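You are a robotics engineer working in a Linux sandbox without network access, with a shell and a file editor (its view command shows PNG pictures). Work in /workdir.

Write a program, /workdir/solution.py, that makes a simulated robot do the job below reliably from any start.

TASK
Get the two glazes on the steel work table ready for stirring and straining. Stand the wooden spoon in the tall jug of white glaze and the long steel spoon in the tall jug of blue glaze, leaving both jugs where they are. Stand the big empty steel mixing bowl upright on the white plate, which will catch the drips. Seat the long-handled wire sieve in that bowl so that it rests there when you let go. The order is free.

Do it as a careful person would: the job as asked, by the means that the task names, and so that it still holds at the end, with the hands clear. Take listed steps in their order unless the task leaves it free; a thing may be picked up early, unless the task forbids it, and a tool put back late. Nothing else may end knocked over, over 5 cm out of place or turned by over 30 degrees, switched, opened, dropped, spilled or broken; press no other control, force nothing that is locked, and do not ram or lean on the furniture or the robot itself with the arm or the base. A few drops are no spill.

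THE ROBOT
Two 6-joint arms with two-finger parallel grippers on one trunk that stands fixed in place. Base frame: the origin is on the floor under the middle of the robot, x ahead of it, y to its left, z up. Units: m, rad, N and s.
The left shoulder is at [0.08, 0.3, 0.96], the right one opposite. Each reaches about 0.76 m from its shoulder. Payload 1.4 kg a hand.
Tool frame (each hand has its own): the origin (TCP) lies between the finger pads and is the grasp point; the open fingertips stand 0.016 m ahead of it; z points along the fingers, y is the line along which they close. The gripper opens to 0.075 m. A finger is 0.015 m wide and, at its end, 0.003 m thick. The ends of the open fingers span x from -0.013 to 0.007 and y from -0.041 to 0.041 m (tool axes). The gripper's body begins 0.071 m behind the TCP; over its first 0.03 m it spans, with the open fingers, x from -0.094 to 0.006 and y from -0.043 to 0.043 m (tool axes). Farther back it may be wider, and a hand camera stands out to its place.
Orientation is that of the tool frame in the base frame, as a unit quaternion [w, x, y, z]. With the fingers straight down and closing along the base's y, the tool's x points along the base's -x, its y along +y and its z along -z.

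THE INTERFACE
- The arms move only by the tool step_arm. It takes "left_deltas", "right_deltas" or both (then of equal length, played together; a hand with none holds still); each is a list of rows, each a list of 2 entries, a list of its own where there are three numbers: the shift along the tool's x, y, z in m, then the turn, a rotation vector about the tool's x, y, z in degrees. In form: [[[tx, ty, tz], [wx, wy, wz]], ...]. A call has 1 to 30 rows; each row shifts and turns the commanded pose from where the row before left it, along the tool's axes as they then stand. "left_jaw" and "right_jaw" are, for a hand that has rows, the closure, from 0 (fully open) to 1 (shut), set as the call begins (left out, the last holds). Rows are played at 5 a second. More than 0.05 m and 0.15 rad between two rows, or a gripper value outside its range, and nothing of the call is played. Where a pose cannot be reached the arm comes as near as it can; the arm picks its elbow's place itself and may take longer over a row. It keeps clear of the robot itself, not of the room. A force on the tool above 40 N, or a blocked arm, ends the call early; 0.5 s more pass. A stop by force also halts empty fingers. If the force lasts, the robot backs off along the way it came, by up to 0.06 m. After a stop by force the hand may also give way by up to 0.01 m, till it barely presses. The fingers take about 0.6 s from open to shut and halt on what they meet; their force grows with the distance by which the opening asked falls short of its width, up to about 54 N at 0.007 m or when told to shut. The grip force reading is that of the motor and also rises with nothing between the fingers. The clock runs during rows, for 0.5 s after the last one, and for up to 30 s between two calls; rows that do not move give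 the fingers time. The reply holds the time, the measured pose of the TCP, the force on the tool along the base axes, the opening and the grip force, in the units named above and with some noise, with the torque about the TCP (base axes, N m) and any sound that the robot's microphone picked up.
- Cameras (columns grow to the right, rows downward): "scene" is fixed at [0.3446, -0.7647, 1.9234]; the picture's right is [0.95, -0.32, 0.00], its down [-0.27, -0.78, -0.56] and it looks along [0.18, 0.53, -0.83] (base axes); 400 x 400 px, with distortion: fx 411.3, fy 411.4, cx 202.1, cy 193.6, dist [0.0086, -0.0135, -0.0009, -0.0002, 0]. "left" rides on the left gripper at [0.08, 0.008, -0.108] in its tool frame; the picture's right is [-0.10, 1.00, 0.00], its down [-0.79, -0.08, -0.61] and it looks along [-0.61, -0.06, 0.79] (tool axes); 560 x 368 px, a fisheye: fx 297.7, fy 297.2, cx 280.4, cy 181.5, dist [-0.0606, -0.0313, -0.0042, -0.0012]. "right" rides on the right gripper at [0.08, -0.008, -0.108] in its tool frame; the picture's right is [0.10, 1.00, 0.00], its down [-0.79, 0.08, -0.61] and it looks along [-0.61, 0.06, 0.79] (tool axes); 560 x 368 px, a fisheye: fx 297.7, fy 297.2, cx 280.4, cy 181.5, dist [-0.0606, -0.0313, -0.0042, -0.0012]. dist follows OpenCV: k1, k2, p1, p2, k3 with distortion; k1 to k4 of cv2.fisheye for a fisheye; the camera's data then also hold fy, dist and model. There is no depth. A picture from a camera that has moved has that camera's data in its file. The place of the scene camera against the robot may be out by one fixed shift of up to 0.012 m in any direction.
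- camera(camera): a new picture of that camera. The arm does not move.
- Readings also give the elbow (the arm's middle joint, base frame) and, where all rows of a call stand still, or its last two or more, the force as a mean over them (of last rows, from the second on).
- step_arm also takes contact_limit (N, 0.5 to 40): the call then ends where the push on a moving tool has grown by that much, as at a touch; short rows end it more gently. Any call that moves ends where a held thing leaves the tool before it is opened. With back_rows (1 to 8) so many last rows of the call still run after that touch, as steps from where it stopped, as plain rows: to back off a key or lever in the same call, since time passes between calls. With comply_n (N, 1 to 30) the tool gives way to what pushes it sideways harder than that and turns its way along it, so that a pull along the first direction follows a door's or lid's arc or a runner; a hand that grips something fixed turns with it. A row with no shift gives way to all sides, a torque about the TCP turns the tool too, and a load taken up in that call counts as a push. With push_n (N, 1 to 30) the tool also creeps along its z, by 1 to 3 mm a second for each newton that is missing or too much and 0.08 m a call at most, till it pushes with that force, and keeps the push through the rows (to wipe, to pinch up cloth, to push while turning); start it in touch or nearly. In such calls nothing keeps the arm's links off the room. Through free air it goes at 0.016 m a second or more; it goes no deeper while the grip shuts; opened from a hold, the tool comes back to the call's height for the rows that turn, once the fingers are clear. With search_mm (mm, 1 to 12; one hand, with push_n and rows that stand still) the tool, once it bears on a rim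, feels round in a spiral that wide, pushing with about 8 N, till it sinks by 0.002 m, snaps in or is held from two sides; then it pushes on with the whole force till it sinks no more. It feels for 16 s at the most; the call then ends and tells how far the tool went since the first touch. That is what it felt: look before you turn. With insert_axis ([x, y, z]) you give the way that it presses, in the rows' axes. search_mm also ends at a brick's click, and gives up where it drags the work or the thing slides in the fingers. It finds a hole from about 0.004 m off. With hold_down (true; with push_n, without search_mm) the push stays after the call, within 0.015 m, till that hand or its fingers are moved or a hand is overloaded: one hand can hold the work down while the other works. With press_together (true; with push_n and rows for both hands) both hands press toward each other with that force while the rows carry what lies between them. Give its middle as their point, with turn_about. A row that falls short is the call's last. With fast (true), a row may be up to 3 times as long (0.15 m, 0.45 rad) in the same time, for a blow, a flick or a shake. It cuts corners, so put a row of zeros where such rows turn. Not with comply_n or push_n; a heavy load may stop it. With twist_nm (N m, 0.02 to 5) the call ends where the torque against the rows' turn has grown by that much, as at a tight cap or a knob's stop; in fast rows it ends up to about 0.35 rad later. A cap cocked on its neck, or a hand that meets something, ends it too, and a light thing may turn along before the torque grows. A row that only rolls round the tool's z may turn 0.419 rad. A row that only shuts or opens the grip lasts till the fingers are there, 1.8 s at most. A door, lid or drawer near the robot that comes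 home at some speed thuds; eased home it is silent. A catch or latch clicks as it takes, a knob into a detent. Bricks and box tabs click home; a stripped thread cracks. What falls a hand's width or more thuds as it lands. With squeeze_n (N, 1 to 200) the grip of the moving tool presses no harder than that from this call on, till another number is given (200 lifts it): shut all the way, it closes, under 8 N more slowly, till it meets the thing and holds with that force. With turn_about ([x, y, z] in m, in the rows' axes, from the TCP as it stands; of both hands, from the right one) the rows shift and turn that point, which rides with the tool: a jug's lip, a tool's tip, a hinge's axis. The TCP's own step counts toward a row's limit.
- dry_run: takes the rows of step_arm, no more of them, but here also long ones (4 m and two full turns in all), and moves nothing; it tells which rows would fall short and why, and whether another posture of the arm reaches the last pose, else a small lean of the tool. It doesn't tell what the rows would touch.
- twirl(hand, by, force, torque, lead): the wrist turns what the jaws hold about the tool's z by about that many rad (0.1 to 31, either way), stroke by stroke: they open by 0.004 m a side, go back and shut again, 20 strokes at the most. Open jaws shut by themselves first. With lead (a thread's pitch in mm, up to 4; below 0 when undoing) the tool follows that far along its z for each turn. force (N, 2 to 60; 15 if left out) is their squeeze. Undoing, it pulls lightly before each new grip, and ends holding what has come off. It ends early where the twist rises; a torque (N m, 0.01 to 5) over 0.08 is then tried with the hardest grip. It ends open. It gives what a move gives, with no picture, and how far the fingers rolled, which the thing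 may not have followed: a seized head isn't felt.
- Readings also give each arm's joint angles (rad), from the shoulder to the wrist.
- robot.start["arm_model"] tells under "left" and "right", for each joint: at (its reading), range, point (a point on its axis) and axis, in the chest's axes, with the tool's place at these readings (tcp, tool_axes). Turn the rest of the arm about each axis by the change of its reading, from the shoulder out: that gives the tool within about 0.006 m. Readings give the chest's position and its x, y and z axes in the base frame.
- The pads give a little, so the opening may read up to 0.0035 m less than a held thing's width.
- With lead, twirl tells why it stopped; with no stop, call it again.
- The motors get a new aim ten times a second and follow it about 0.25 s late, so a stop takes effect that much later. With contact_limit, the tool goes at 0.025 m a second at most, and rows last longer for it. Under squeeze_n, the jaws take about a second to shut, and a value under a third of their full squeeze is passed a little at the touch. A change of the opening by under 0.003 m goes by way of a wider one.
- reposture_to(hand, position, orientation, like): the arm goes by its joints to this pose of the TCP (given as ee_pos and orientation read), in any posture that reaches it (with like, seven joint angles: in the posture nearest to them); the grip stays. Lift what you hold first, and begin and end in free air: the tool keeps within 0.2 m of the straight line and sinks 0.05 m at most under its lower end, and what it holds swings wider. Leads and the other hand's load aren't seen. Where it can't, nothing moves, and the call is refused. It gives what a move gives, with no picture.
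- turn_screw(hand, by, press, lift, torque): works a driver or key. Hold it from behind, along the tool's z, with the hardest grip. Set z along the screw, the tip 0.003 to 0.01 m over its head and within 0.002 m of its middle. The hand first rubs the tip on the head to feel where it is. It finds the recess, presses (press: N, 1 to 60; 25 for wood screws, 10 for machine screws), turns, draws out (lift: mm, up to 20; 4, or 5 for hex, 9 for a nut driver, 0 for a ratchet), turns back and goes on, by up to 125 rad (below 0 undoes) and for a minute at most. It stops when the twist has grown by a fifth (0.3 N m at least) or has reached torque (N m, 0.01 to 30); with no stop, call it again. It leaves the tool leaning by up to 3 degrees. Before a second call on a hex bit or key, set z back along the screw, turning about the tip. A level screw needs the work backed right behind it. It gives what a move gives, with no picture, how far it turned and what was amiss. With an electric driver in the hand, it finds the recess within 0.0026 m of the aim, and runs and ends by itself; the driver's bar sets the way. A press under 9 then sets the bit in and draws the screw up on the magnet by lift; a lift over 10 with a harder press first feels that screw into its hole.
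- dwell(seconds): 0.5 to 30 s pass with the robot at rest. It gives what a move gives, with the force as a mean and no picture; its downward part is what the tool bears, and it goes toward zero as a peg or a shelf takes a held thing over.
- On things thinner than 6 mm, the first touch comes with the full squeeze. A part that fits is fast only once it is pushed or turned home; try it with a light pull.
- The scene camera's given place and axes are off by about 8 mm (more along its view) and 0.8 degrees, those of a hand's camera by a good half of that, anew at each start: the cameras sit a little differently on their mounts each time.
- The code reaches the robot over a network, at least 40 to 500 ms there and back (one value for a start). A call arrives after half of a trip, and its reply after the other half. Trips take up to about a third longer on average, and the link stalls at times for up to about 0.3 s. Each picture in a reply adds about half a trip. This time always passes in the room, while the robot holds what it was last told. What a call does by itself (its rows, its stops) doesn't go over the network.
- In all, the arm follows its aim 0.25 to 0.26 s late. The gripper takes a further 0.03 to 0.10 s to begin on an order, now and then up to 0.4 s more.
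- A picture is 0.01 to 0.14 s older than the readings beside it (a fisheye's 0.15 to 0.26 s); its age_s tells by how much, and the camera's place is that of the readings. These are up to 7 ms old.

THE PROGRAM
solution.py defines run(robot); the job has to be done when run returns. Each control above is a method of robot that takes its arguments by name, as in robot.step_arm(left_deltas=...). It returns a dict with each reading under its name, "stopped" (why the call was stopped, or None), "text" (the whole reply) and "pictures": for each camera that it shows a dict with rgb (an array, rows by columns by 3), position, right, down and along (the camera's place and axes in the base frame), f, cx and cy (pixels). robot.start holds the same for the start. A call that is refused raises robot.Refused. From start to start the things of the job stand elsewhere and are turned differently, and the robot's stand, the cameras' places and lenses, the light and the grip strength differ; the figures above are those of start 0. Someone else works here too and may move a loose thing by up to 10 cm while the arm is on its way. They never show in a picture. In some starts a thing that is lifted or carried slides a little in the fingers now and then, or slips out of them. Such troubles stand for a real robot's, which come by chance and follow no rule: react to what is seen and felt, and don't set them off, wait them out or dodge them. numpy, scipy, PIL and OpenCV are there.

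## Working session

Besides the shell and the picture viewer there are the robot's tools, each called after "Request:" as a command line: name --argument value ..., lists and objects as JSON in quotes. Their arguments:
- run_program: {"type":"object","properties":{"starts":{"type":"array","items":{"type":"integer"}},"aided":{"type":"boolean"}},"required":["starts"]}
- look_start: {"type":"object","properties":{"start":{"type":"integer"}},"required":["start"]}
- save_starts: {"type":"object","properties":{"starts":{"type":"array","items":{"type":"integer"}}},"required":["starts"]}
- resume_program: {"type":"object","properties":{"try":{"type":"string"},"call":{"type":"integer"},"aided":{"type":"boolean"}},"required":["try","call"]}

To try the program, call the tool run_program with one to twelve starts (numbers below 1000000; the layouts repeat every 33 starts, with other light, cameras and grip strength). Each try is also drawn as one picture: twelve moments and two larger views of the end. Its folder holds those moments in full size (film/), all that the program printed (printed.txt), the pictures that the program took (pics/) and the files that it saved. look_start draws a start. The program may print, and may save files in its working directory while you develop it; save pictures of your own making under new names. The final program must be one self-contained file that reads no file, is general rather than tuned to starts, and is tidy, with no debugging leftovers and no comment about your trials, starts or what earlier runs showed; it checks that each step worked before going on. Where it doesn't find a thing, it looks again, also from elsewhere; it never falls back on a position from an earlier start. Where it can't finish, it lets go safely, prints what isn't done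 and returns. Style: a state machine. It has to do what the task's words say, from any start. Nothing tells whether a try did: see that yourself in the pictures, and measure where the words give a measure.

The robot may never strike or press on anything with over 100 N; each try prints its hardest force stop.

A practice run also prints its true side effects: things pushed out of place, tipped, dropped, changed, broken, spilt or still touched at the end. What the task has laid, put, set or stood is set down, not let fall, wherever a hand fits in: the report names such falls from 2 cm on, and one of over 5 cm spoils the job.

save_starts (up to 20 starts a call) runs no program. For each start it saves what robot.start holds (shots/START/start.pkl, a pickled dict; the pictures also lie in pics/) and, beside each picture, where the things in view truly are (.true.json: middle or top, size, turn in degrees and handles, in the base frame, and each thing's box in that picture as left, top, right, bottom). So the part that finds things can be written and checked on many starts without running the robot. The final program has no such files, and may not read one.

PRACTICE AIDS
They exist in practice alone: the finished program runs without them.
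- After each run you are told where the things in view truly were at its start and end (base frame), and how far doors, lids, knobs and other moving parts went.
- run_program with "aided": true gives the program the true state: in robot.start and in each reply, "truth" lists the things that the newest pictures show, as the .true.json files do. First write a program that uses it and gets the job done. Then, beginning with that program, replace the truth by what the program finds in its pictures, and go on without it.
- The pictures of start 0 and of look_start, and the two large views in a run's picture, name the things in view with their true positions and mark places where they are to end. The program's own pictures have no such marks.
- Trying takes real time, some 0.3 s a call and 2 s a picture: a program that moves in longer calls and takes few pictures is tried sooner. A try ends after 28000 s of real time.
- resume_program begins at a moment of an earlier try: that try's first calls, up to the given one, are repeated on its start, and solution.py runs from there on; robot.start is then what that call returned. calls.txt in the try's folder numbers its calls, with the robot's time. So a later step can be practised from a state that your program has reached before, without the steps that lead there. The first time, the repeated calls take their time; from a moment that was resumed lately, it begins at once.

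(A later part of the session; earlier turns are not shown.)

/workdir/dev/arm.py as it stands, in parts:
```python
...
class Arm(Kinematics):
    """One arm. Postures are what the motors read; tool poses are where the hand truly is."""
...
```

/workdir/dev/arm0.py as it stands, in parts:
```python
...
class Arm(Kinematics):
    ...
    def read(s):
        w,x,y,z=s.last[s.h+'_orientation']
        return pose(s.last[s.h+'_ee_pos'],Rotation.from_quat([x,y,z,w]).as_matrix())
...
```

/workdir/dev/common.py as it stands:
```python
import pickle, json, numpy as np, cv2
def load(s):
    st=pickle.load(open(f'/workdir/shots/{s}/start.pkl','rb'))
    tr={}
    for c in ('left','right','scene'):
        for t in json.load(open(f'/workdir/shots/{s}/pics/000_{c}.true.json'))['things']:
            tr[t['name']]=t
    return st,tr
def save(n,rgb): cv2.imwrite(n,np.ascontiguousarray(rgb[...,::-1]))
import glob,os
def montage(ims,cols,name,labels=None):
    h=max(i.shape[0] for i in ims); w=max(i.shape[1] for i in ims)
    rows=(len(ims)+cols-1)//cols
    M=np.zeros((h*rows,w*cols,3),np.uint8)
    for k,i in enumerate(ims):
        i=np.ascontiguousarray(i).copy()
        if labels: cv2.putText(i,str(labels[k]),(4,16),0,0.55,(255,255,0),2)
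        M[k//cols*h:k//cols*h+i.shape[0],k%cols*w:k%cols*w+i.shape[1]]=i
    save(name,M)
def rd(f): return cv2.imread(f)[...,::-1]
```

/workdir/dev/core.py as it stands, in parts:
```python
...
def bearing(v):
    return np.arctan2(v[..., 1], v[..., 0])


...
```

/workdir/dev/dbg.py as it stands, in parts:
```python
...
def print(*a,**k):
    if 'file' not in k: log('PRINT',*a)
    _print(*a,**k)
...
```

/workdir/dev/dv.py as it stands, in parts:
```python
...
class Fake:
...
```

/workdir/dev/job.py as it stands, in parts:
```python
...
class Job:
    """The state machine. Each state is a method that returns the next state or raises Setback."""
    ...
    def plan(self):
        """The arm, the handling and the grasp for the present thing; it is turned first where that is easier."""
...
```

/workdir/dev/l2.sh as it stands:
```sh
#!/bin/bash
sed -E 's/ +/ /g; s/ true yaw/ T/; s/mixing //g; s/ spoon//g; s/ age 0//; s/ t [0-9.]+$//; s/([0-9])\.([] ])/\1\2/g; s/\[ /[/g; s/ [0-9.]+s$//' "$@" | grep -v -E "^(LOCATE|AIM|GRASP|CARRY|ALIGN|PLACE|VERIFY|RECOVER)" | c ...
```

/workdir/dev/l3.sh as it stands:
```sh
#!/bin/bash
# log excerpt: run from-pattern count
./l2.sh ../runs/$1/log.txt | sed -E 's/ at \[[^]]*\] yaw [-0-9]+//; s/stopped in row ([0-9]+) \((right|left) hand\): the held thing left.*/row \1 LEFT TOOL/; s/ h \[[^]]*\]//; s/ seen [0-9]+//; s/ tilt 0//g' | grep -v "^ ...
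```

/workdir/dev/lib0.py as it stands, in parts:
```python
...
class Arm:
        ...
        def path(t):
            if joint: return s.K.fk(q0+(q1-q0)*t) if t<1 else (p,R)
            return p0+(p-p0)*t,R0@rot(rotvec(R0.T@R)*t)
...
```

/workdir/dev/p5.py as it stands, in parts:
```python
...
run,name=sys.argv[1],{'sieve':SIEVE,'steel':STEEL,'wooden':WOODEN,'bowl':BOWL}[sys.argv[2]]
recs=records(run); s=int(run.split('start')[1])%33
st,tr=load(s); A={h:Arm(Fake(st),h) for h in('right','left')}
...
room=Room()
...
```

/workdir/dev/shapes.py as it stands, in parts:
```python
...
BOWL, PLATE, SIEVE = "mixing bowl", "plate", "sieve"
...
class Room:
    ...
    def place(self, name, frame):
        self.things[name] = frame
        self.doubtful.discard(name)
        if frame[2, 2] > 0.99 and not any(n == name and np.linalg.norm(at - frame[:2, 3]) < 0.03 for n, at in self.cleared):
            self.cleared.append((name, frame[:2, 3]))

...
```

```bash
cd /workdir/dev; for s in 66 137 141 145; do echo "=== $s"; grep "search sieve" ../runs/018_start$s/log.txt | head -1 | cut -c1-140; ./l3.sh 018_start$s 'APPROACH sieve' 22; done
```

```text
=== 66
  search sieve True 0.55 at [0.475 0.425 0.9  ] yaw 97 tilt 0 ERR [-12.   4.   1.] h [-16.   3.   0.] true yaw 95 tilt 0 age 0 4.1s
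APPROACH sieve call 240
 plan left TURN [0.18 0 0.061] [0.24 -0.08 -0.97] [39 43 36 84 10 -60]
 recheck sieve 0.62 ERR [-15 2 1] T 95
 recheck sieve 0.61 ERR [-13 -1 1] T 95
 grip 0.034 -> 0.0339 call 255
TURN sieve call 255
 grip 0.06 -> 0.06 call 257
 search sieve True 0.44 ERR [-16 -1 1] T 155
APPROACH sieve call 272
 plan left direct [0.165 0 0.062] [-0.72 -0 -0.69] [50 2 99 58 -42 65]
 recheck sieve 0.34 ERR [-15 -4 1] T 155
 recheck sieve 0.42 ERR [-15 -2 1] T 155
 !!MOVED sieve [0.455, 0.467, 0.946] 155.0 0 -> [0.398, 0.478, 0.909] 72.0 72 calls 283 284
 !!MOVED sieve [0.398, 0.478, 0.909] 72.0 72 -> [0.283, 0.515, 0.052] 50.0 56 calls 284 285
 STOP 285 None [('heard', 'thud')]
 grip 0.0 -> 0.0 call 285
PRINT GRASP: the fingers have not shut on the sieve
 !!MOVED sieve [0.283, 0.515, 0.052] 50.0 56 -> [0.26, 0.535, 0.039] 39.0 15 calls 285 286
 grip 0.06 -> 0.0597 call 286
 search sieve False 0.21 ERR [316 89 908] T 39 tilt 15 age 1
 search sieve False 0.26 ERR [496 -138 908] T 39 tilt 15 age 1
 search sieve False 0.22 ERR [416 114 908] T 39 tilt 15 age 1
=== 137
  search sieve True 0.62 at [0.629 0.493 0.9  ] yaw 176 tilt 0 ERR [-4. -9.  1.] h [-4. -5.  0.] true yaw 178 tilt 0 age 0 4.3s
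APPROACH sieve call 377
 plan left direct [0.165 0 0.062] [-0.72 -0 -0.69] [33 12 91 35 -25 33]
 recheck sieve 0.28 ERR [-5 -5 1] T 178
 recheck sieve 0.29 ERR [-5 -8 1] T 178
 grip 0.0 -> 0.0245 call 389
 held sieve 0.39 shift [-10 -1 47] turn [-0 24 1] open 0.0245 tilt 28 ERR [16 0 -69] T -179 tilt 4
 over change inf [15 3 73 79 -42 64]
 held sieve 0.40 shift [26 0 -40] turn [1 -24 3] open 0.0245 tilt 25 ERR [-3 -1 3] T 130 tilt 23
 recheck bowl 0.53 ERR [-8 -6 1] T 118
 over change 0.44 [0 18 56 89 -16 51]
 held sieve 0.40 shift [-3 0 -4] turn [-0 -0 1] open 0.0245 tilt 21 ERR [-6 -5 6] T 138 tilt 20
 recheck bowl 0.58 ERR [-4 -7 1] T 118
 over change 0.02 [0 18 57 88 -16 50]
 !!MOVED bowl [0.565, 0.158, 0.968] 118.0 0 -> [0.568, 0.162, 0.967] 115.0 0 calls 404 405
 grip 0.06 -> 0.0595 call 405
 !!MOVED steel [0.585, -0.049, 1.03] -156.0 72 -> [0.578, -0.064, 1.03] -141.0 72 calls 414 415
 !!MOVED blue jug [0.542, -0.068, 1.0] 16.0 0 -> [0.542, -0.094, 1.001] 34.0 1 calls 414 415
 search bowl True 0.68 ERR [-5 -13 1] T 116
 seated 0.25 tilt 22 ERR [154 -157 -321] T 144 tilt 39
 !!MOVED sieve [0.425, 0.407, 1.334] 144.0 39 -> [0.508, 0.147, 1.173] -161.0 90 calls 420 421
 !!MOVED sieve [0.508, 0.147, 1.173] -161.0 90 -> [0.533, 0.334, 1.169] -137.0 90 calls 422 423
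 !!MOVED sieve [0.533, 0.334, 1.169] -137.0 90 -> [0.463, 0.295, 1.221] -177.0 4 calls 424 425
=== 141
  search sieve True 0.69 at [0.484 0.478 0.9  ] yaw -167 tilt 0 ERR [ 1. -2.  1.] h [ 1. -3.  0.] true yaw -167 tilt 0 age 0 3.9s
APPROACH sieve call 197
 plan left direct [0.165 0 0.062] [-0.72 -0 -0.69] [34 -24 123 37 -15 16]
 recheck sieve 0.49 ERR [-5 -1 1] T -167
 recheck sieve 0.51 ERR [-5 -4 1] T -167
 grip 0.0 -> 0.0256 call 211
 STOP 212 row 11 LEFT TOOL
 !!MOVED sieve [0.454, 0.513, 0.182] 37.0 103 -> [0.295, 0.593, 0.039] 152.0 17 calls 212 213
 grip 0.06 -> 0.0601 call 213
 !!MOVED sieve [0.295, 0.593, 0.039] 152.0 17 -> [0.292, 0.587, 0.039] 149.0 15 calls 213 214
 search sieve False 0.22 ERR [247 -258 908] T 149 tilt 15 age 1
 search sieve False 0.28 ERR [464 -204 908] T 149 tilt 15 age 1
 search sieve False 0.23 ERR [393 29 908] T 149 tilt 15 age 1
 search bowl True 0.77 ERR [-4 -1 1] T 142
 seated 0.15 tilt 24 ERR [312 -468 970] T 149 tilt 15 age 1
PRINT LOCATE: the sieve is nowhere to be seen
 grip 0.06 -> 0.0601 call 300
 search sieve False 0.24 ERR [468 -208 908] T 149 tilt 15 age 1
 search bowl True 0.78 ERR [-4 -1 1] T 142
 seated 0.16 tilt 23 ERR [312 -470 968] T 149 tilt 15 age 1
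PRINT LOCATE: the sieve is nowhere to be seen
 grip 0.06 -> 0.0596 call 347
 search sieve False 0.25 ERR [470 -210 908] T 149 tilt 15 age 1
=== 145
  search sieve False 0.42 at [0.465 0.593 0.9  ] yaw -91 tilt 0 ERR [-18.   5.   1.] h [-16.   5.   0.] true yaw -91 tilt 0 age 0 4.2s
APPROACH sieve call 195
 plan left TURN [0.2 0 0.059] [0.07 -0 -1 ] [20 32 55 90 -3 -69]
 recheck sieve 0.58 ERR [-2 9 1] T -91
 recheck sieve 0.35 ERR [-1 8 1] T -91
 grip 0.034 -> 0.0336 call 207
TURN sieve call 207
 grip 0.06 -> 0.0595 call 209
 search sieve False 0.39 ERR [-17 5 1] T -128 tilt 3
 search sieve False 0.40 ERR [-20 7 1] T -128 tilt 3
 search sieve False 0.35 ERR [-20 7 1] T -128 tilt 3
 search bowl True 0.65 ERR [1 6 1] T 134
 seated 0.23 tilt 24 ERR [90 -210 64] T -128 tilt 3
PRINT LOCATE: the sieve is nowhere to be seen
 grip 0.06 -> 0.0597 call 296
 search sieve False 0.35 ERR [-21 7 1] T -128 tilt 3
 search bowl True 0.66 ERR [1 6 1] T 134
 seated 0.23 tilt 24 ERR [60 -205 63] T -128 tilt 3
PRINT LOCATE: the sieve is nowhere to be seen
 grip 0.06 -> 0.0598 call 343
 search sieve False 0.35 ERR [-21 7 1] T -128 tilt 3
 search bowl True 0.66 ERR [1 6 1] T 134
 seated 0.23 tilt 22 ERR [66 -207 60] T -128 tilt 3
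```

```bash
cd /workdir/dev; echo == 156; ./l3.sh 018_start156 'APPROACH steel' 16; echo == 88; OMP_NUM_THREADS=1 python p5.py 018_start88 sieve | tail -7; ./l3.sh 018_start88 'APPROACH sieve' 6
```

```text
== 156
APPROACH steel call 128
 plan right TURN [-0.001 0 0.02 ] [0.17 -0.1 -0.98] [-9 49 35 89 10 -99]
 recheck steel 0.86 ERR [-7 8 -1] T 90
 recheck steel 0.74 ERR [-5 15 -1] T 90
 grip 0.0 -> 0.008 call 141
TURN steel call 141
 grip 0.036 -> 0.0359 call 143
 search steel False 0.56 ERR [-10 1 -1] T 57 tilt 17
 search steel False 0.53 ERR [-11 1 -1] T 57 tilt 17
 search steel False 0.50 ERR [-10 2 -1] T 57 tilt 17
 recheck blue jug 0.49 ERR [-5 -1 0] T 16
 standing steel 0.26 tilt 125 ERR [-1 343 118] T 57 tilt 17
PRINT LOCATE: the steel is nowhere to be seen
 grip 0.036 -> 0.0365 call 230
APPROACH sieve call 231
 plan left direct [0.165 0 0.062] [-0.72 -0 -0.69] [28 8 96 32 -20 25]
== 88
sieve [0.47 0.46 0.9 ] 86.0
white jug [ 0.49 -0.17  0.9 ] -72.0
wooden spoon [ 0.43 -0.18  1.05] 1.0
steel spoon [0.53 0.01 1.03] -132.0
[]
right [ 0.4  3.7  0.6 -1.6] direct inf turn inf goals 15 0 pickable 0 reachable 0 576
left [ 0.6 -1.3  0.2  3.1] direct inf turn 1.4086514717403158 goals 15 4 pickable 20 reachable 20 576
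APPROACH sieve call 226
PRINT APPROACH: no way to take hold of the sieve
 grip 0.036 -> 0.0358 call 227
 search sieve True 0.70 ERR [-5 -0 1] T 86
APPROACH sieve call 242
PRINT APPROACH: no way to take hold of the sieve
```

```bash
cd /workdir/dev; grep -n "bottles" ../runs/018_start88/log.txt; grep -h calibrated ../runs/018_start{66,137,145}/log.txt; cat > pv.py <<'E'
from dv import *
import sys
# pv.py run first last cams -> montage of pictures taken between these calls
run,a,b=sys.argv[1],int(sys.argv[2]),int(sys.argv[3]); want=sys.argv[4].split(',')
d='/workdir/runs/'+run
cams=[int(l.split()[0]) for l in open(d+'/calls.txt') if l.split()[-1]=='camera']
files=[f for f in sorted(glob.glob(d+'/pics/*.png'),key=lambda f:int(os.path.basename(f).split('_')[0])) if not os.path.basename(f).startswith('000')]
sel=[(n,f) for n,f in zip(cams,files) if a<=n<=b and any(w in os.path.basename(f) for w in want)]
montage([rd(f)[:368] for n,f in sel],int(sys.argv[5]) if sys.argv[5:] else 2,'/tmp/m.png',[n for n,f in sel]); print([n for n,f in sel])
E
python pv.py 018_start66 272 286 left,scene; sed -n 272,287p ../runs/018_start66/calls.txt
```

```text
12:  bottles
  calibrated right [ 0.3 -0.7  0.3  2.9]
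  calibrated left [ 0.3 -5.  -1.1  1.6]
  calibrated right [ 1.4 -0.7 -2.5 -2.5]
  calibrated left [ 3.  -3.7 -2.4 -2.9]
  calibrated right [-0.8 -0.4  2.   2.6]
  calibrated left [ 0.3 -5.1 -0.8 -0.7]
[272, 275, 276, 278, 279]
272 605.6 s camera
273 611.3 s step_arm
274 612.7 s step_arm
275 613.0 s camera
276 613.4 s camera
277 616.0 s step_arm
278 616.3 s camera
279 616.7 s camera
280 618.7 s step_arm
281 620.1 s step_arm
282 621.6 s step_arm
283 623.5 s step_arm
284 625.5 s step_arm
285 627.7 s step_arm
286 630.0 s step_arm
287 632.6 s step_arm
```

View /tmp/m.png

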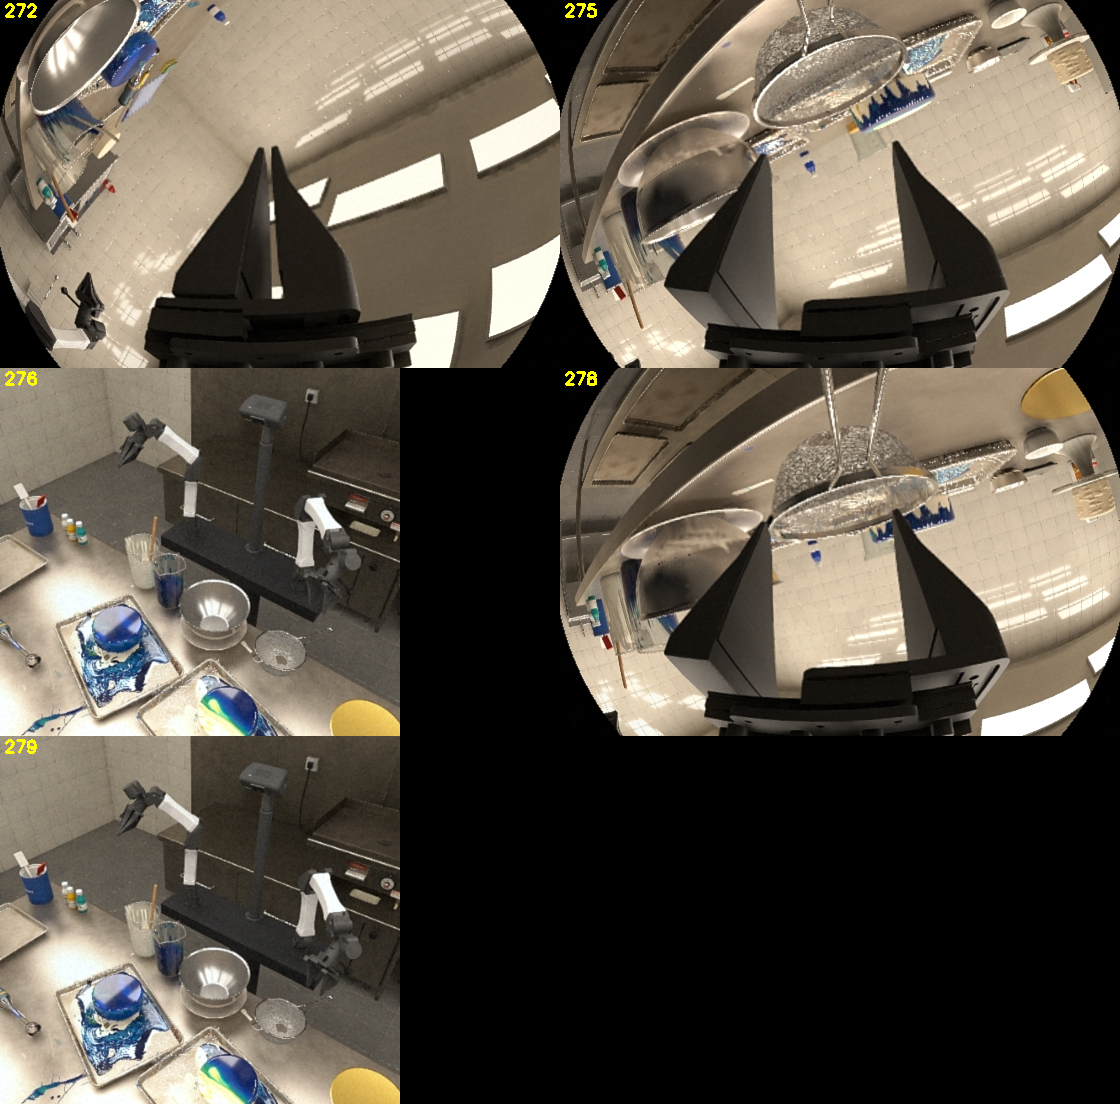

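```bash
cd /workdir/dev; cp ../solution.py /tmp/sol018.py; cat > ../solution.py <<'E'
import numpy as np
from scipy.spatial.transform import Rotation as R
def run(robot):
    r=robot.start
    for k in range(16):
        M=R.from_quat(np.roll(r['left_orientation'],-1)).as_matrix()
        d=M.T@np.array([0.0008,0,-0.005]); w=M.T@np.array([-0.6,0.6,0])
        r=robot.step_arm(left_deltas=[[d.tolist(),w.tolist()],[[0,0,0],[0,0,0]]])
        t=r.get('truth') or []
        if isinstance(t,dict): t=t.get('things',t)
        s=[(a['centre'],a['yaw'],a['tilt'],a.get('handles')) for a in t if a['name']=='sieve']
        print(k,np.round(r['left_ee_pos'],3),np.round(M[:,2],2),s)
        if k>=7: robot.camera(camera='left')
        if k in(10,12,14): robot.camera(camera='scene')
        if s and s[0][2]>12: break
E
```

```text
(no output)
```

Request:
resume_program --try "018_start66" --call 282 --aided true

```text
start 66: the program ran to its end; ended at 636 s after 13 calls; force stops 0; side effects: sieve is still touched; picture: runs/019_start66/film.png
truly, at the start (base frame, m): wooden spoon middle [0.46, -0.43, 0.908], turned 90.0 degrees; white glaze jug middle [0.482, -0.201, 1.002], turned -75.0 degrees; griddle stand middle [-1.065, -0.272, 0.325], turned 90.0 degrees; serving spoon middle [0.52, -0.45, 0.911], turned 90.0 degrees; blue glaze jug middle [0.492, -0.068, 1.0], turned 16.0 degrees; steel mixing bowl middle [0.65, -0.45, 0.962], turned 90.0 degrees; plate top [0.515, 0.16, 0.905], turned 90.0 degrees; sieve middle [0.479, 0.481, 0.946], turned 95.0 degrees; white plate middle [0.515, 0.16, 0.913], turned 90.0 degrees; teal gel colour middle [0.478, -0.647, 0.956], turned 85.0 degrees; large sponge crumb middle [0.492, 0.012, 0.904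], turned 110.0 degrees; lid middle [0.478, -0.647, 1.008], turned 85.0 degrees; egg yellow gel colour middle [0.49, -0.699, 0.956], turned 100.0 degrees; lid middle [0.49, -0.699, 1.008], turned 100.0 degrees; white gel colour middle [0.478, -0.751, 0.956], turned 115.0 degrees; lid middle [0.478, -0.751, 1.008], turned 115.0 degrees
truly, at the end (base frame, m): wooden spoon middle [0.444, -0.214, 1.048], turned 2.0 degrees; white glaze jug middle [0.482, -0.201, 1.002], turned -75.0 degrees; griddle stand middle [-1.065, -0.272, 0.325], turned 90.0 degrees; serving spoon middle [0.546, -0.06, 1.033], turned -172.0 degrees; blue glaze jug middle [0.492, -0.068, 1.0], turned 16.0 degrees; steel mixing bowl middle [0.517, 0.163, 0.967], turned 145.0 degrees; plate top [0.515, 0.16, 0.905], turned 90.0 degrees; sieve middle [0.387, 0.477, 0.904], turned 101.0 degrees; white plate middle [0.515, 0.16, 0.913], turned 90.0 degrees; gold cake board middle [0.565, 0.79, 0.901], turned 90.0 degrees; lid middle [0.478, -0.647, 1.008], turned 85.0 degrees; lid middle [0.49, -0.699, 1.008], turned 100.0 degrees; teal gel colour middle [0.478, -0.647, 0.956], turned 85.0 degrees; lid middle [0.478, -0.751, 1.008], turned 115.0 degrees
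0 [0.341 0.499 1.02 ] [ 0.78 -0.12 -0.62] [([0.455, 0.467, 0.946], 155.0, 0, [[0.357, 0.512, 0.961]])]
1 [0.341 0.5   1.015] [ 0.78 -0.12 -0.62] [([0.455, 0.467, 0.946], 155.0, 0, [[0.357, 0.512, 0.961]])]
2 [0.342 0.5   1.011] [ 0.77 -0.13 -0.62] [([0.455, 0.467, 0.946], 155.0, 0, [[0.357, 0.512, 0.961]])]
3 [0.342 0.5   1.005] [ 0.76 -0.13 -0.63] [([0.455, 0.467, 0.946], 155.0, 0, [[0.357, 0.512, 0.961]])]
4 [0.344 0.5   1.001] [ 0.76 -0.14 -0.64] [([0.455, 0.467, 0.946], 155.0, 0, [[0.357, 0.512, 0.961]])]
5 [0.344 0.5   0.996] [ 0.75 -0.14 -0.64] [([0.455, 0.467, 0.946], 155.0, 0, [[0.357, 0.512, 0.961]])]
6 [0.345 0.499 0.992] [ 0.75 -0.15 -0.65] [([0.455, 0.467, 0.946], 155.0, 0, [[0.357, 0.512, 0.961]])]
7 [0.345 0.5   0.986] [ 0.74 -0.16 -0.65] [([0.455, 0.467, 0.946], 155.0, 0, [[0.357, 0.512, 0.961]])]
8 [0.346 0.499 0.979] [ 0.73 -0.17 -0.66] [([0.451, 0.467, 0.944], 155.0, 5, [[0.352, 0.513, 0.949]])]
9 [0.347 0.499 0.975] [ 0.72 -0.18 -0.67] [([0.387, 0.477, 0.904], 101.0, 81, [[0.366, 0.516, 0.805]])]
```

```bash
cd /workdir/dev; ls ../runs/019_start66/pics | tail -5; python -c "
from common import *
fs=sorted(glob.glob('/workdir/runs/019_start66/pics/*_left.png'))[-3:]
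montage([rd(f) for f in fs],2,'/tmp/m.png',[os.path.basename(f) for f in fs])"
```

```text
334_left.png
336_left.json
336_left.png
338_left.json
338_left.png
```

View /tmp/m.png

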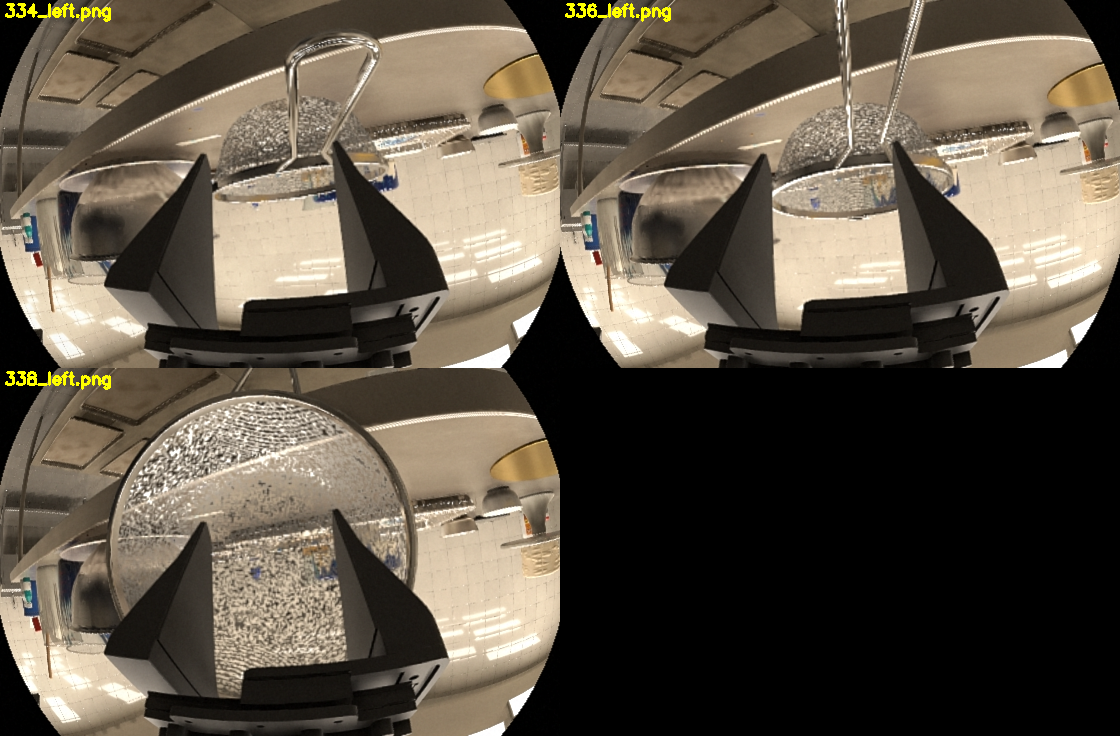

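```bash
cd /workdir/dev; sed -n 396,412p ../runs/018_start137/calls.txt | tr '\n' ';'; python pv.py 018_start137 399 412 left,scene 3; grep -A12 "PLACE sieve" ../runs/018_start137/log.txt | cut -c1-150 | head -8
```

```text
396 771.9 s camera;397 772.0 s camera;398 775.4 s step_arm;399 775.5 s camera;400 775.7 s camera;401 775.9 s camera;402 779.2 s step_arm;403 781.2 s step_arm;404 783.2 s step_arm;405 785.0 s step_arm;406 787.2 s step_arm;407 792.3 s step_arm;408 792.4 s camera;409 794.5 s step_arm;410 794.6 s camera;411 799.1 s step_arm;412 799.2 s camera;[399, 401, 408, 410, 412]
PLACE sieve call 401 t 775.4
    !!MOVED mixing bowl [0.565, 0.158, 0.968] 118.0 0 -> [0.568, 0.162, 0.967] 115.0 0 calls 404 405
  grip 0.06 -> 0.0595 call 405
VERIFY sieve call 406 t 787.2
    !!MOVED steel spoon [0.585, -0.049, 1.03] -156.0 72 -> [0.578, -0.064, 1.03] -141.0 72 calls 414 415
    !!MOVED blue jug [0.542, -0.068, 1.0] 16.0 0 -> [0.542, -0.094, 1.001] 34.0 1 calls 414 415
  search mixing bowl True 0.68 at [0.563 0.149 0.905] yaw 0 tilt 0 ERR [ -5. -13.   1.] true yaw 116 tilt 0 age 0 2.7s
  seated 0.25 at [0.574 0.211 0.947] yaw 81 tilt 22 ERR [ 154. -157. -321.] h [ 255. -119. -235.] true yaw 144 tilt 39 age 0
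```

View /tmp/m.png

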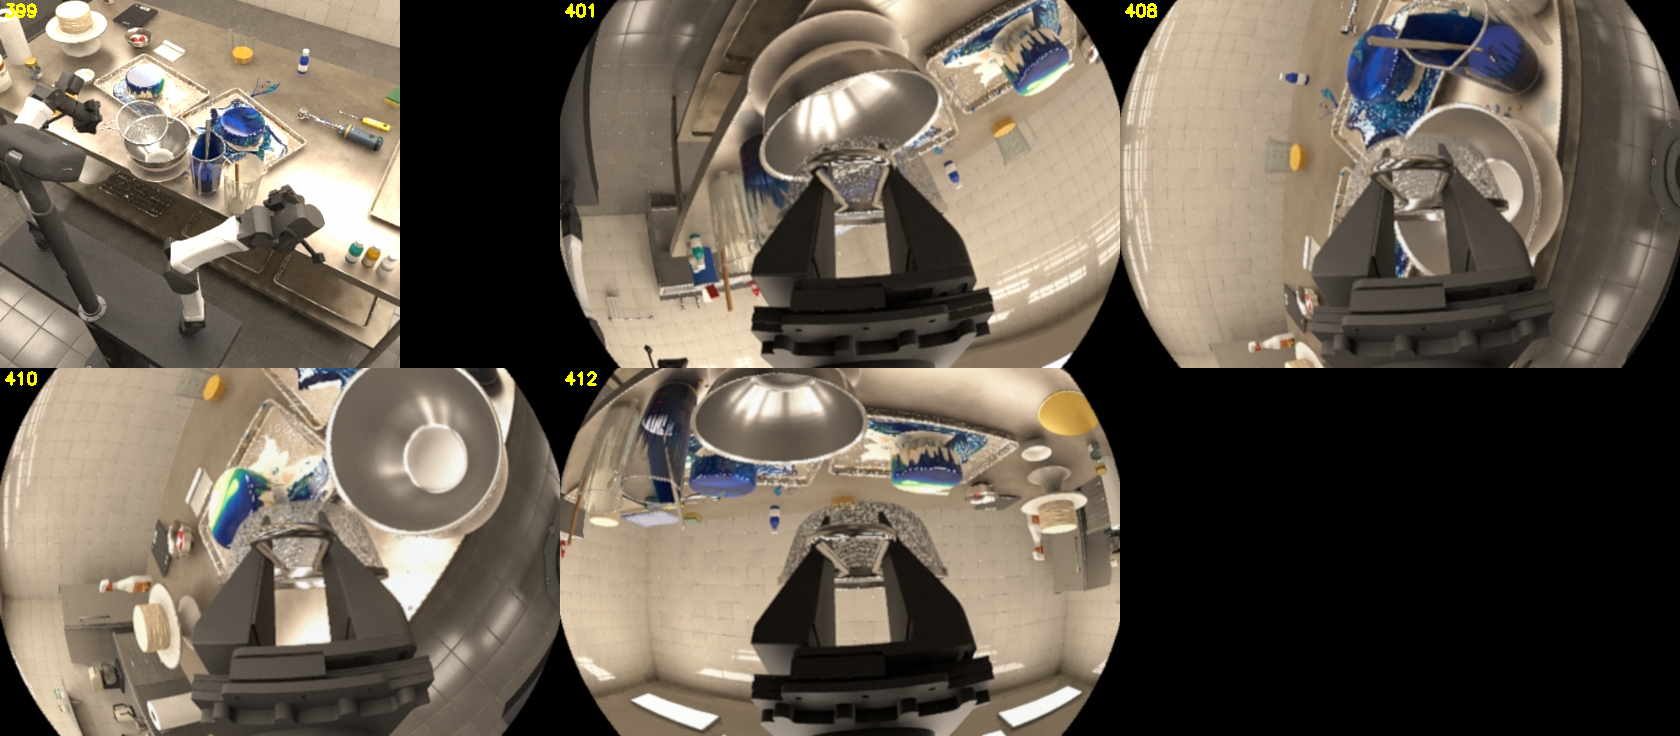

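```bash
cd /workdir/dev; cat > ../solution.py <<'E'
import numpy as np
def run(robot):
    r=robot.start
    print(r['text'][:900])
    t=r.get('truth') or []
    if isinstance(t,dict): t=t.get('things',t)
    print([(a['centre'],a['yaw'],a['tilt'],a.get('handles')) for a in t if a['name']=='sieve'])
    robot.camera(camera='left'); robot.camera(camera='scene'); robot.camera(camera='right')
E
```

```text
(no output)
```

Request:
resume_program --try "018_start137" --call 406 --aided true

```text
start 137: the program ran to its end; ended at 788 s after 3 calls; force stops 0; side effects: sieve is still touched; picture: runs/020_start137/film.png
truly, at the start (base frame, m): wooden spoon middle [0.51, -0.43, 0.908], turned 90.0 degrees; white glaze jug middle [0.532, -0.201, 1.002], turned -75.0 degrees; serving spoon middle [0.57, -0.45, 0.911], turned 90.0 degrees; blue glaze jug middle [0.542, -0.068, 1.0], turned 16.0 degrees; steel mixing bowl middle [0.7, -0.45, 0.962], turned 90.0 degrees; plate top [0.565, 0.16, 0.905], turned 90.0 degrees; sieve middle [0.572, 0.506, 0.946], turned 178.0 degrees; white plate middle [0.565, 0.16, 0.913], turned 90.0 degrees; teal gel colour middle [0.528, -0.647, 0.956], turned 85.0 degrees; lid middle [0.528, -0.647, 1.008], turned 85.0 degrees; egg yellow gel colour middle [0.54, -0.699, 0.956], turned 100.0 degrees; white gel colour middle [0.528, -0.751, 0.956], turned 115.0 degrees; lid middle [0.54, -0.699, 1.008], turned 100.0 degrees; lid middle [0.528, -0.751, 1.008], turned 115.0 degrees; red rubber spatula middle [0.584, -0.867, 1.02], turned 101.0 degrees
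truly, at the end (base frame, m): wooden spoon middle [0.487, -0.225, 1.052], turned 3.0 degrees; white glaze jug middle [0.532, -0.201, 1.002], turned -75.0 degrees; serving spoon middle [0.585, -0.049, 1.03], turned -156.0 degrees; blue glaze jug middle [0.542, -0.068, 1.0], turned 16.0 degrees; steel mixing bowl middle [0.568, 0.162, 0.967], turned 115.0 degrees; plate top [0.565, 0.16, 0.905], turned 90.0 degrees; sieve middle [0.503, 0.228, 1.068], turned 136.0 degrees; white plate middle [0.565, 0.16, 0.913], turned 90.0 degrees; lid middle [0.528, -0.647, 1.008], turned 85.0 degrees; lid middle [0.54, -0.699, 1.008], turned 100.0 degrees
time_s: 787.2
left_ee_pos: [0.4212, 0.2853, 1.1102]
left_orientation: [0.279, 0.441, 0.853, -0.024]
left_ft_force: [5.4, 0.3, 4.0]
left_moment: [0.09, 0.14, 0.0]
left_opening: 0.0595
left_grasp_force: 0.0
left_joint angles: [-0.002, 0.099, 0.0, 1.239, 1.311, 1.279, -0.883]
left_elbow: [0.1061, 0.3001, 1.2229]
right_ee_pos: [0.338, -0.4658, 1.3172]
right_orientation: [0.63, -0.358, 0.678, -0.12]
right_ft_force: [0.6, 0.9, -1.9]
right_moment: [0.01, 0.0, -0.04]
right_opening: 0.004
right_grasp_force: 0.1
right_joint angles: [-1.0, -0.065, 0.0, 0.97, 1.253, 0.325, -1.237]
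right_elbow: [0.062, -0.3029, 1.2231]
left joints allow a turn about the tool's z of: [1.047, -3.142]
chest position: [-0.0, -0.0001, 0.9601]
chest axes: [[1.0, 0.0, 0.0], [0.0, 1.0, 0.0], [0.0, 0.0, 1.0]]
[([0.503, 0.228, 1.068], 136.0, 20, [[0.431, 0.294, 1.115]])]
```

```bash
cd /workdir/dev; python -c "
from common import *
fs=sorted(glob.glob('/workdir/runs/020_start137/pics/*.png'))[-3:]
ims=[rd(f) for f in fs]
ims[1]=cv2.resize(np.ascontiguousarray(ims[1][50:190,40:250]),None,fx=2.6,fy=2.6,interpolation=cv2.INTER_CUBIC)
montage(ims[:2],2,'/tmp/m.png',[os.path.basename(f) for f in fs])"
```

```text
(no output)
```

View /tmp/m.png

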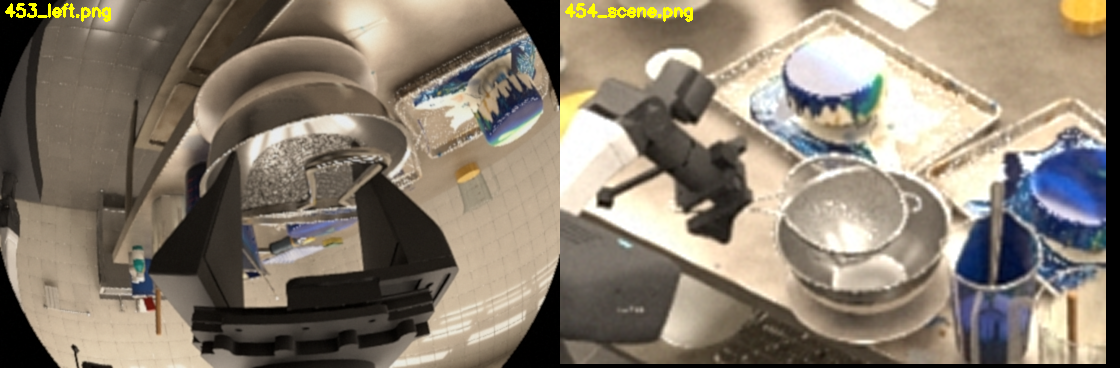

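```bash
cd /workdir/dev; for d in ../runs/01[3-8]_*; do [ -f $d/log.txt ] || continue; awk -v r=$(basename $d) '/^APPROACH/{n=$2} n=="sieve"&&/grip 0.0 /{g=g" G"$4} n=="sieve"&&/held sieve/{match($0,/turn \[[^]]*\]/); t=substr($0,RSTART+5,RLENGTH-5); gsub(/[ .]+/,",",t); g=g" "t} n=="wooden"&&/grip 0.0 /{w=$4} /seated/{s=$2} END{if(g) print r,"w",w,g,"seat",s}' $d/log.txt; done
```

```text
013_start2 w 0.0111  G0.0251 [1,6,2,] [-0,0,1,] seat True
013_start27 w 0.011  G0.0253 [1,0,1,] seat True
014_start37 w 0.0111  G0.0256 [,3,13,2,] [-0,-0,1,] seat 0.65
014_start38 w 0.011  G0.0252 [-2,1,0,] seat 0.70
014_start60 w 0.0112  G0.0255 [0,2,1,] seat 0.73
014_start65 w 0.0112  G0.0255 [,0,14,1,] seat 
016_start41 w 0.0112  G0.0255 [-1,1,4,] seat 0.57
016_start93 w 0.0111  G0.0254 [,1,28,0,] [,1,1,-0,] seat 0.67
016_start95 w 0.011  G0.0255 [,0,-1,1,] seat 0.59
016_start98 w 0.0111  G0.0257 [-0,4,1,] seat 0.61
017_start126 w 0.0112  G0.0254 seat 0.23
017_start131 w 0.0112  G0.0255 [-1,2,1,] [,1,1,-0,] seat 0.61
017_start67 w 0.0112  G0.0252 [-0,1,2,] [,0,0,-1,] seat 0.57
017_start70 w 0.0112  G0.0254 [0,1,2,] [0,3,2,] seat 0.60
017_start71 w 0.0113  G0.0253 [-0,1,3,] [-1,-0,0,] seat 0.59
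017_start79 w 0.0112  G0.0248 [-1,25,2,] [-0,-3,2,] seat 0.24
017_start82 w 0.0112  G0.0256 [-0,4,1,] [2,6,2,] [0,1,0,] seat 0.57
017_start89 w 0.0112  G0.0255 [-0,0,3,] [-1,1,0,] seat 0.57
017_start92 w 0.0113  G0.0255 [-2,0,2,] [0,1,1,] seat 0.58
017_start97 w 0.0112  G0.0255 [-1,1,1,] [1,5,1,] [0,0,1,] seat 0.60
018_start126 w 0.011  G0.0254 [,3,17,2,] [-1,6,1,] [1,0,1,] seat 0.64
018_start133 w 0.0112  G0.0253 [0,1,1,] [-5,3,2,] [-2,2,1,] seat 0.64
018_start137 w 0.0109  G0.0245 [-0,24,1,] [,1,-24,3,] [-0,-0,1,] seat 0.23
018_start141 w 0.0112  G0.0256 seat 0.16
018_start156 w 0.0111  G0.0256 [,0,1,-0,] [-1,1,1,] seat 0.60
018_start161 w 0.0112  G0.0255 [0,1,1,] [-0,1,0,] seat 0.62
018_start66 w 0.0111  G0.0 seat 0.21
018_start79 w 0.0113  G0.0249 [,1,12,-1,] [4,6,4,] [-1,3,2,] seat 0.55
018_start82 w 0.011  G0.0256 [,0,-0,1,] [2,4,3,] [1,1,1,] seat 0.57
018_start97 w 0.0112  G0.0255 [-0,0,0,] [-0,2,1,] seat 0.62
```

```bash
cd /workdir/dev; cat > ../solution.py <<'E'
import numpy as np
from scipy.spatial.transform import Rotation as R
Z=[[0,0,0],[0,0,0]]
def run(robot):
    r=robot.start
    M=R.from_quat(np.roll(r['left_orientation'],-1)).as_matrix()
    def sv(r):
        t=r.get('truth') or []
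        if isinstance(t,dict): t=t.get('things',t)
        return [(a['handles'][0],a['tilt']) for a in t if a['name']=='sieve']
    def mv(d,n=2,**k): return robot.step_arm(left_deltas=[[(np.array(d)/n).tolist(),[0,0,0]]]*n+[Z],**k)
    up=M.T@[0,0,0.03]; at=0
    print(np.round(r['left_ee_pos'],4),sv(r))
    for sq in (200,40):
        for dz in (0,0.003,0.006,0.009,0.012,-0.003,-0.006):
            mv([0,0,dz-at]); at=dz
            r=robot.step_arm(left_deltas=[Z]*8,left_jaw=1.0,squeeze_n=sq); o=(r['left_opening'],r['left_grasp_force'],np.round(r['left_ee_pos'],3))
            r=mv(up,4); a=sv(r); mv(-up,4)
            robot.step_arm(left_deltas=[Z]*4,left_jaw=0.0)
            r=mv(up,3); b=sv(r); mv(-up,4)
            print(sq,dz,*o,'lifted',a,'released',b)
            if b and b[0][0][2]>0.97: print('STUCK'); return
E
```

```text
(no output)
```

Request:
resume_program --try "018_start137" --call 388 --aided true

```text
start 137: the program ran to its end; ended at 943 s after 98 calls; force stops 0; side effects: none; picture: runs/021_start137/film.png
truly, at the start (base frame, m): wooden spoon middle [0.51, -0.43, 0.908], turned 90.0 degrees; white glaze jug middle [0.532, -0.201, 1.002], turned -75.0 degrees; serving spoon middle [0.57, -0.45, 0.911], turned 90.0 degrees; blue glaze jug middle [0.542, -0.068, 1.0], turned 16.0 degrees; steel mixing bowl middle [0.7, -0.45, 0.962], turned 90.0 degrees; plate top [0.565, 0.16, 0.905], turned 90.0 degrees; sieve middle [0.572, 0.506, 0.946], turned 178.0 degrees; white plate middle [0.565, 0.16, 0.913], turned 90.0 degrees; teal gel colour middle [0.528, -0.647, 0.956], turned 85.0 degrees; lid middle [0.528, -0.647, 1.008], turned 85.0 degrees; egg yellow gel colour middle [0.54, -0.699, 0.956], turned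 100.0 degrees; white gel colour middle [0.528, -0.751, 0.956], turned 115.0 degrees; lid middle [0.54, -0.699, 1.008], turned 100.0 degrees; lid middle [0.528, -0.751, 1.008], turned 115.0 degrees; red rubber spatula middle [0.584, -0.867, 1.02], turned 101.0 degrees
truly, at the end (base frame, m): wooden spoon middle [0.487, -0.225, 1.052], turned 3.0 degrees; white glaze jug middle [0.532, -0.201, 1.002], turned -75.0 degrees; serving spoon middle [0.585, -0.049, 1.03], turned -156.0 degrees; blue glaze jug middle [0.542, -0.068, 1.0], turned 16.0 degrees; steel mixing bowl middle [0.565, 0.158, 0.967], turned 118.0 degrees; plate top [0.565, 0.16, 0.905], turned 90.0 degrees; sieve middle [0.544, 0.501, 0.93], turned -172.0 degrees; gold cake board middle [0.615, 0.79, 0.901], turned 90.0 degrees; white plate middle [0.565, 0.16, 0.913], turned 90.0 degrees; lid middle [0.528, -0.647, 1.008], turned 85.0 degrees; blue and white glazed cake middle [0.874, 0.437, 0.982], turned 90.0 degrees; small white bowl middle [0.8, 0.745, 0.921], turned 90.0 degrees; medium cake ring middle [0.882, 0.445, 0.929], turned 90.0 degrees; lid middle [0.54, -0.699, 1.008], turned 100.0 degrees
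[0.4608 0.4987 0.959 ] [([0.464, 0.509, 0.961], 0)]
200 0 0.0251 59.9 [0.462 0.5   0.96 ] lifted [([0.457, 0.488, 0.972], 3)] released [([0.443, 0.49, 0.889], 31)]
200 0.003 0.0 46.5 [0.464 0.5   0.96 ] lifted [([0.443, 0.49, 0.889], 31)] released [([0.443, 0.49, 0.889], 31)]
200 0.006 0.0 42.1 [0.466 0.5   0.958] lifted [([0.443, 0.49, 0.889], 31)] released [([0.443, 0.49, 0.889], 31)]
200 0.009 0.0 46.0 [0.468 0.5   0.955] lifted [([0.443, 0.49, 0.889], 31)] released [([0.443, 0.49, 0.889], 31)]
200 0.012 0.0 44.0 [0.469 0.499 0.952] lifted [([0.443, 0.49, 0.889], 31)] released [([0.443, 0.49, 0.889], 31)]
200 -0.003 0.0 43.2 [0.462 0.5   0.957] lifted [([0.443, 0.49, 0.889], 31)] released [([0.443, 0.49, 0.889], 31)]
200 -0.006 0.0 46.3 [0.458 0.498 0.962] lifted [([0.443, 0.49, 0.889], 31)] released [([0.443, 0.49, 0.889], 31)]
40 0 0.0 45.9 [0.462 0.5   0.961] lifted [([0.443, 0.49, 0.889], 31)] released [([0.443, 0.49, 0.889], 31)]
40 0.003 0.0 0.1 [0.463 0.501 0.96 ] lifted [([0.443, 0.49, 0.889], 31)] released [([0.443, 0.49, 0.889], 31)]
40 0.006 0.0 32.2 [0.466 0.501 0.958] lifted [([0.443, 0.49, 0.889], 31)] released [([0.443, 0.49, 0.889], 31)]
40 0.009 0.0 0.1 [0.468 0.501 0.955] lifted [([0.443, 0.49, 0.889], 31)] released [([0.443, 0.49, 0.889], 31)]
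40 0.012 0.0 0.0 [0.469 0.501 0.954] lifted [([0.443, 0.49, 0.889], 31)] released [([0.443, 0.49, 0.889], 31)]
40 -0.003 0.0 17.7 [0.46  0.5   0.956] lifted [([0.443, 0.49, 0.889], 31)] released [([0.443, 0.49, 0.889], 31)]
40 -0.006 0.0 39.0 [0.457 0.5   0.962] lifted [([0.443, 0.49, 0.889], 31)] released [([0.443, 0.49, 0.889], 31)]
```

Request:
save_starts --starts '[88]'

```text
shots/88: start.pkl, pics/000_scene.true.json, pics/000_right.true.json, pics/000_left.true.json
```

```bash
cd /workdir/dev; cp /tmp/sol018.py ../solution.py; export OMP_NUM_THREADS=1; sed -i "s/s=int(run.split('start')\[1\])%33/s=int(run.split('start')[1]); s=s if os.path.exists(f'..\/shots\/{s}') else s%33/" p5.py; python p5.py 018_start88 sieve | tail -2; python - <<'E'
from dv import *
np.set_printoptions(precision=4)
for s in (22,88,0,1,2):
    st,tr=load(s); a=Arm(Fake(st),'left'); print(s,a.base,a.links,a.reach,np.degrees(a.low).round(1),np.degrees(a.high).round(1))
E
grep -n "PRINT APPROACH" -B3 ../runs/018_start88/log.txt | sed -n 1,14p | cut -c1-170
```

```text
right [ 0.4  3.7  0.6 -1.6] direct inf turn inf goals 15 0 pickable 0 reachable 0 576
left [ 0.6 -1.3  0.2  3.1] direct inf turn 1.4155123536897216 goals 15 4 pickable 20 reachable 20 576
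22 [0.06   0.2999 0.9602] [0.02   0.264  0.2522 0.074 ] [ 0.044  -0.      0.1663] [-173.   -88.   -11.8  -74.2  -88.  -118. ] [148.  118.  161.2 101.8  88.  118. ]
88 [0.0599 0.3    0.9599] [0.02   0.264  0.2523 0.0741] [ 0.044  -0.      0.1663] [-173.   -88.   -11.8  -74.2  -88.  -118. ] [148.  118.  161.2 101.8  88.  118. ]
0 [0.06   0.2999 0.9598] [0.02   0.264  0.2523 0.0739] [0.044  0.     0.1663] [-173.   -88.   -11.7  -74.2  -88.  -118. ] [148.  118.  161.3 101.8  88.  118. ]
1 [0.0601 0.3    0.96  ] [0.02   0.264  0.2522 0.074 ] [ 0.044  -0.      0.1663] [-173.   -88.   -11.8  -74.2  -88.  -118. ] [148.  118.  161.2 101.8  88.  118. ]
2 [0.0602 0.3    0.9601] [0.02   0.264  0.2522 0.074 ] [0.0439 0.0001 0.1663] [-173.   -88.   -11.8  -74.2  -88.  -118. ] [148.  118.  161.2 101.8  88.  118. ]
96-  standing steel spoon 0.39 at [0.534 0.012 1.034] yaw -132 tilt 75 ERR [  7. -13.   5.] h [  6. -11.   5.] true yaw -143 tilt 74 age 0
97-LOCATE sieve call 226 t 428.1
98-APPROACH sieve call 226 t 428.1
99:PRINT APPROACH: no way to take hold of the sieve
--
102-LOCATE sieve call 228 t 434.6
103-  search sieve True 0.70 at [0.468 0.461 0.9  ] yaw 86 tilt 0 ERR [-5. -0.  1.] h [-6. -0.  0.] true yaw 86 tilt 0 age 0 2.8s
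104-APPROACH sieve call 242 t 456.3
105:PRINT APPROACH: no way to take hold of the sieve
--
108-LOCATE sieve call 244 t 462.8
109-  search sieve True 0.70 at [0.468 0.461 0.9  ] yaw 86 tilt 0 ERR [-5. -0.  1.] h [-6. -1.  0.] true yaw 86 tilt 0 age 0 2.7s
110-APPROACH sieve call 258 t 484.5
111:PRINT APPROACH: no way to take hold of the sieve
```

```bash
cd /workdir/dev; export OMP_NUM_THREADS=1; cat > p8.py <<'E'
exec(open('p5.py').read().split("for h,arm in A.items():")[0])
job=Job.__new__(Job); job.arms=list(A.values()); job.room=room; job.name=name; job.tries=collections.Counter({name:1})
for k in range(len(recs)-12,len(recs)):
    r=recs[k]
    room.place(name,r['things'][name]); room.place(BOWL,r['things'][BOWL])
    try: o=job.plan(); print(k,r['kind'],r['args'][:1],o[0].hand,o[1].target)
    except Setback as e: print(k,r['kind'],e,room.things[name][:3,3]*1000,np.degrees(bearing(room.things[name][:3,0])))
E
python p8.py 018_start88 sieve | tail -12; cat mk.sh
```

```text
33 search no way to take hold of the sieve [467.28 461.03 900.  ] 86.5224270534057
34 search no way to take hold of the sieve [467.76 460.96 900.  ] 86.25327812995877
35 search no way to take hold of the sieve [468.06 460.65 900.  ] 86.37935173061501
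36 search no way to take hold of the sieve [467.83 460.77 900.  ] 86.15607480855309
37 search no way to take hold of the sieve [467.85 460.57 900.  ] 86.2057565661653
38 search no way to take hold of the sieve [468.17 460.57 900.  ] 86.30836575952266
39 search no way to take hold of the sieve [467.89 460.72 900.  ] 86.25973549727158
40 search no way to take hold of the sieve [467.71 460.56 900.  ] 86.17393635155983
41 recheck ['white jug'] left None
42 standing ['wooden spoon'] left None
43 recheck ['blue jug'] left None
44 standing ['steel spoon'] left None
#!/bin/bash
cd /workdir/dev
cat "$@" > ../solution.py
```

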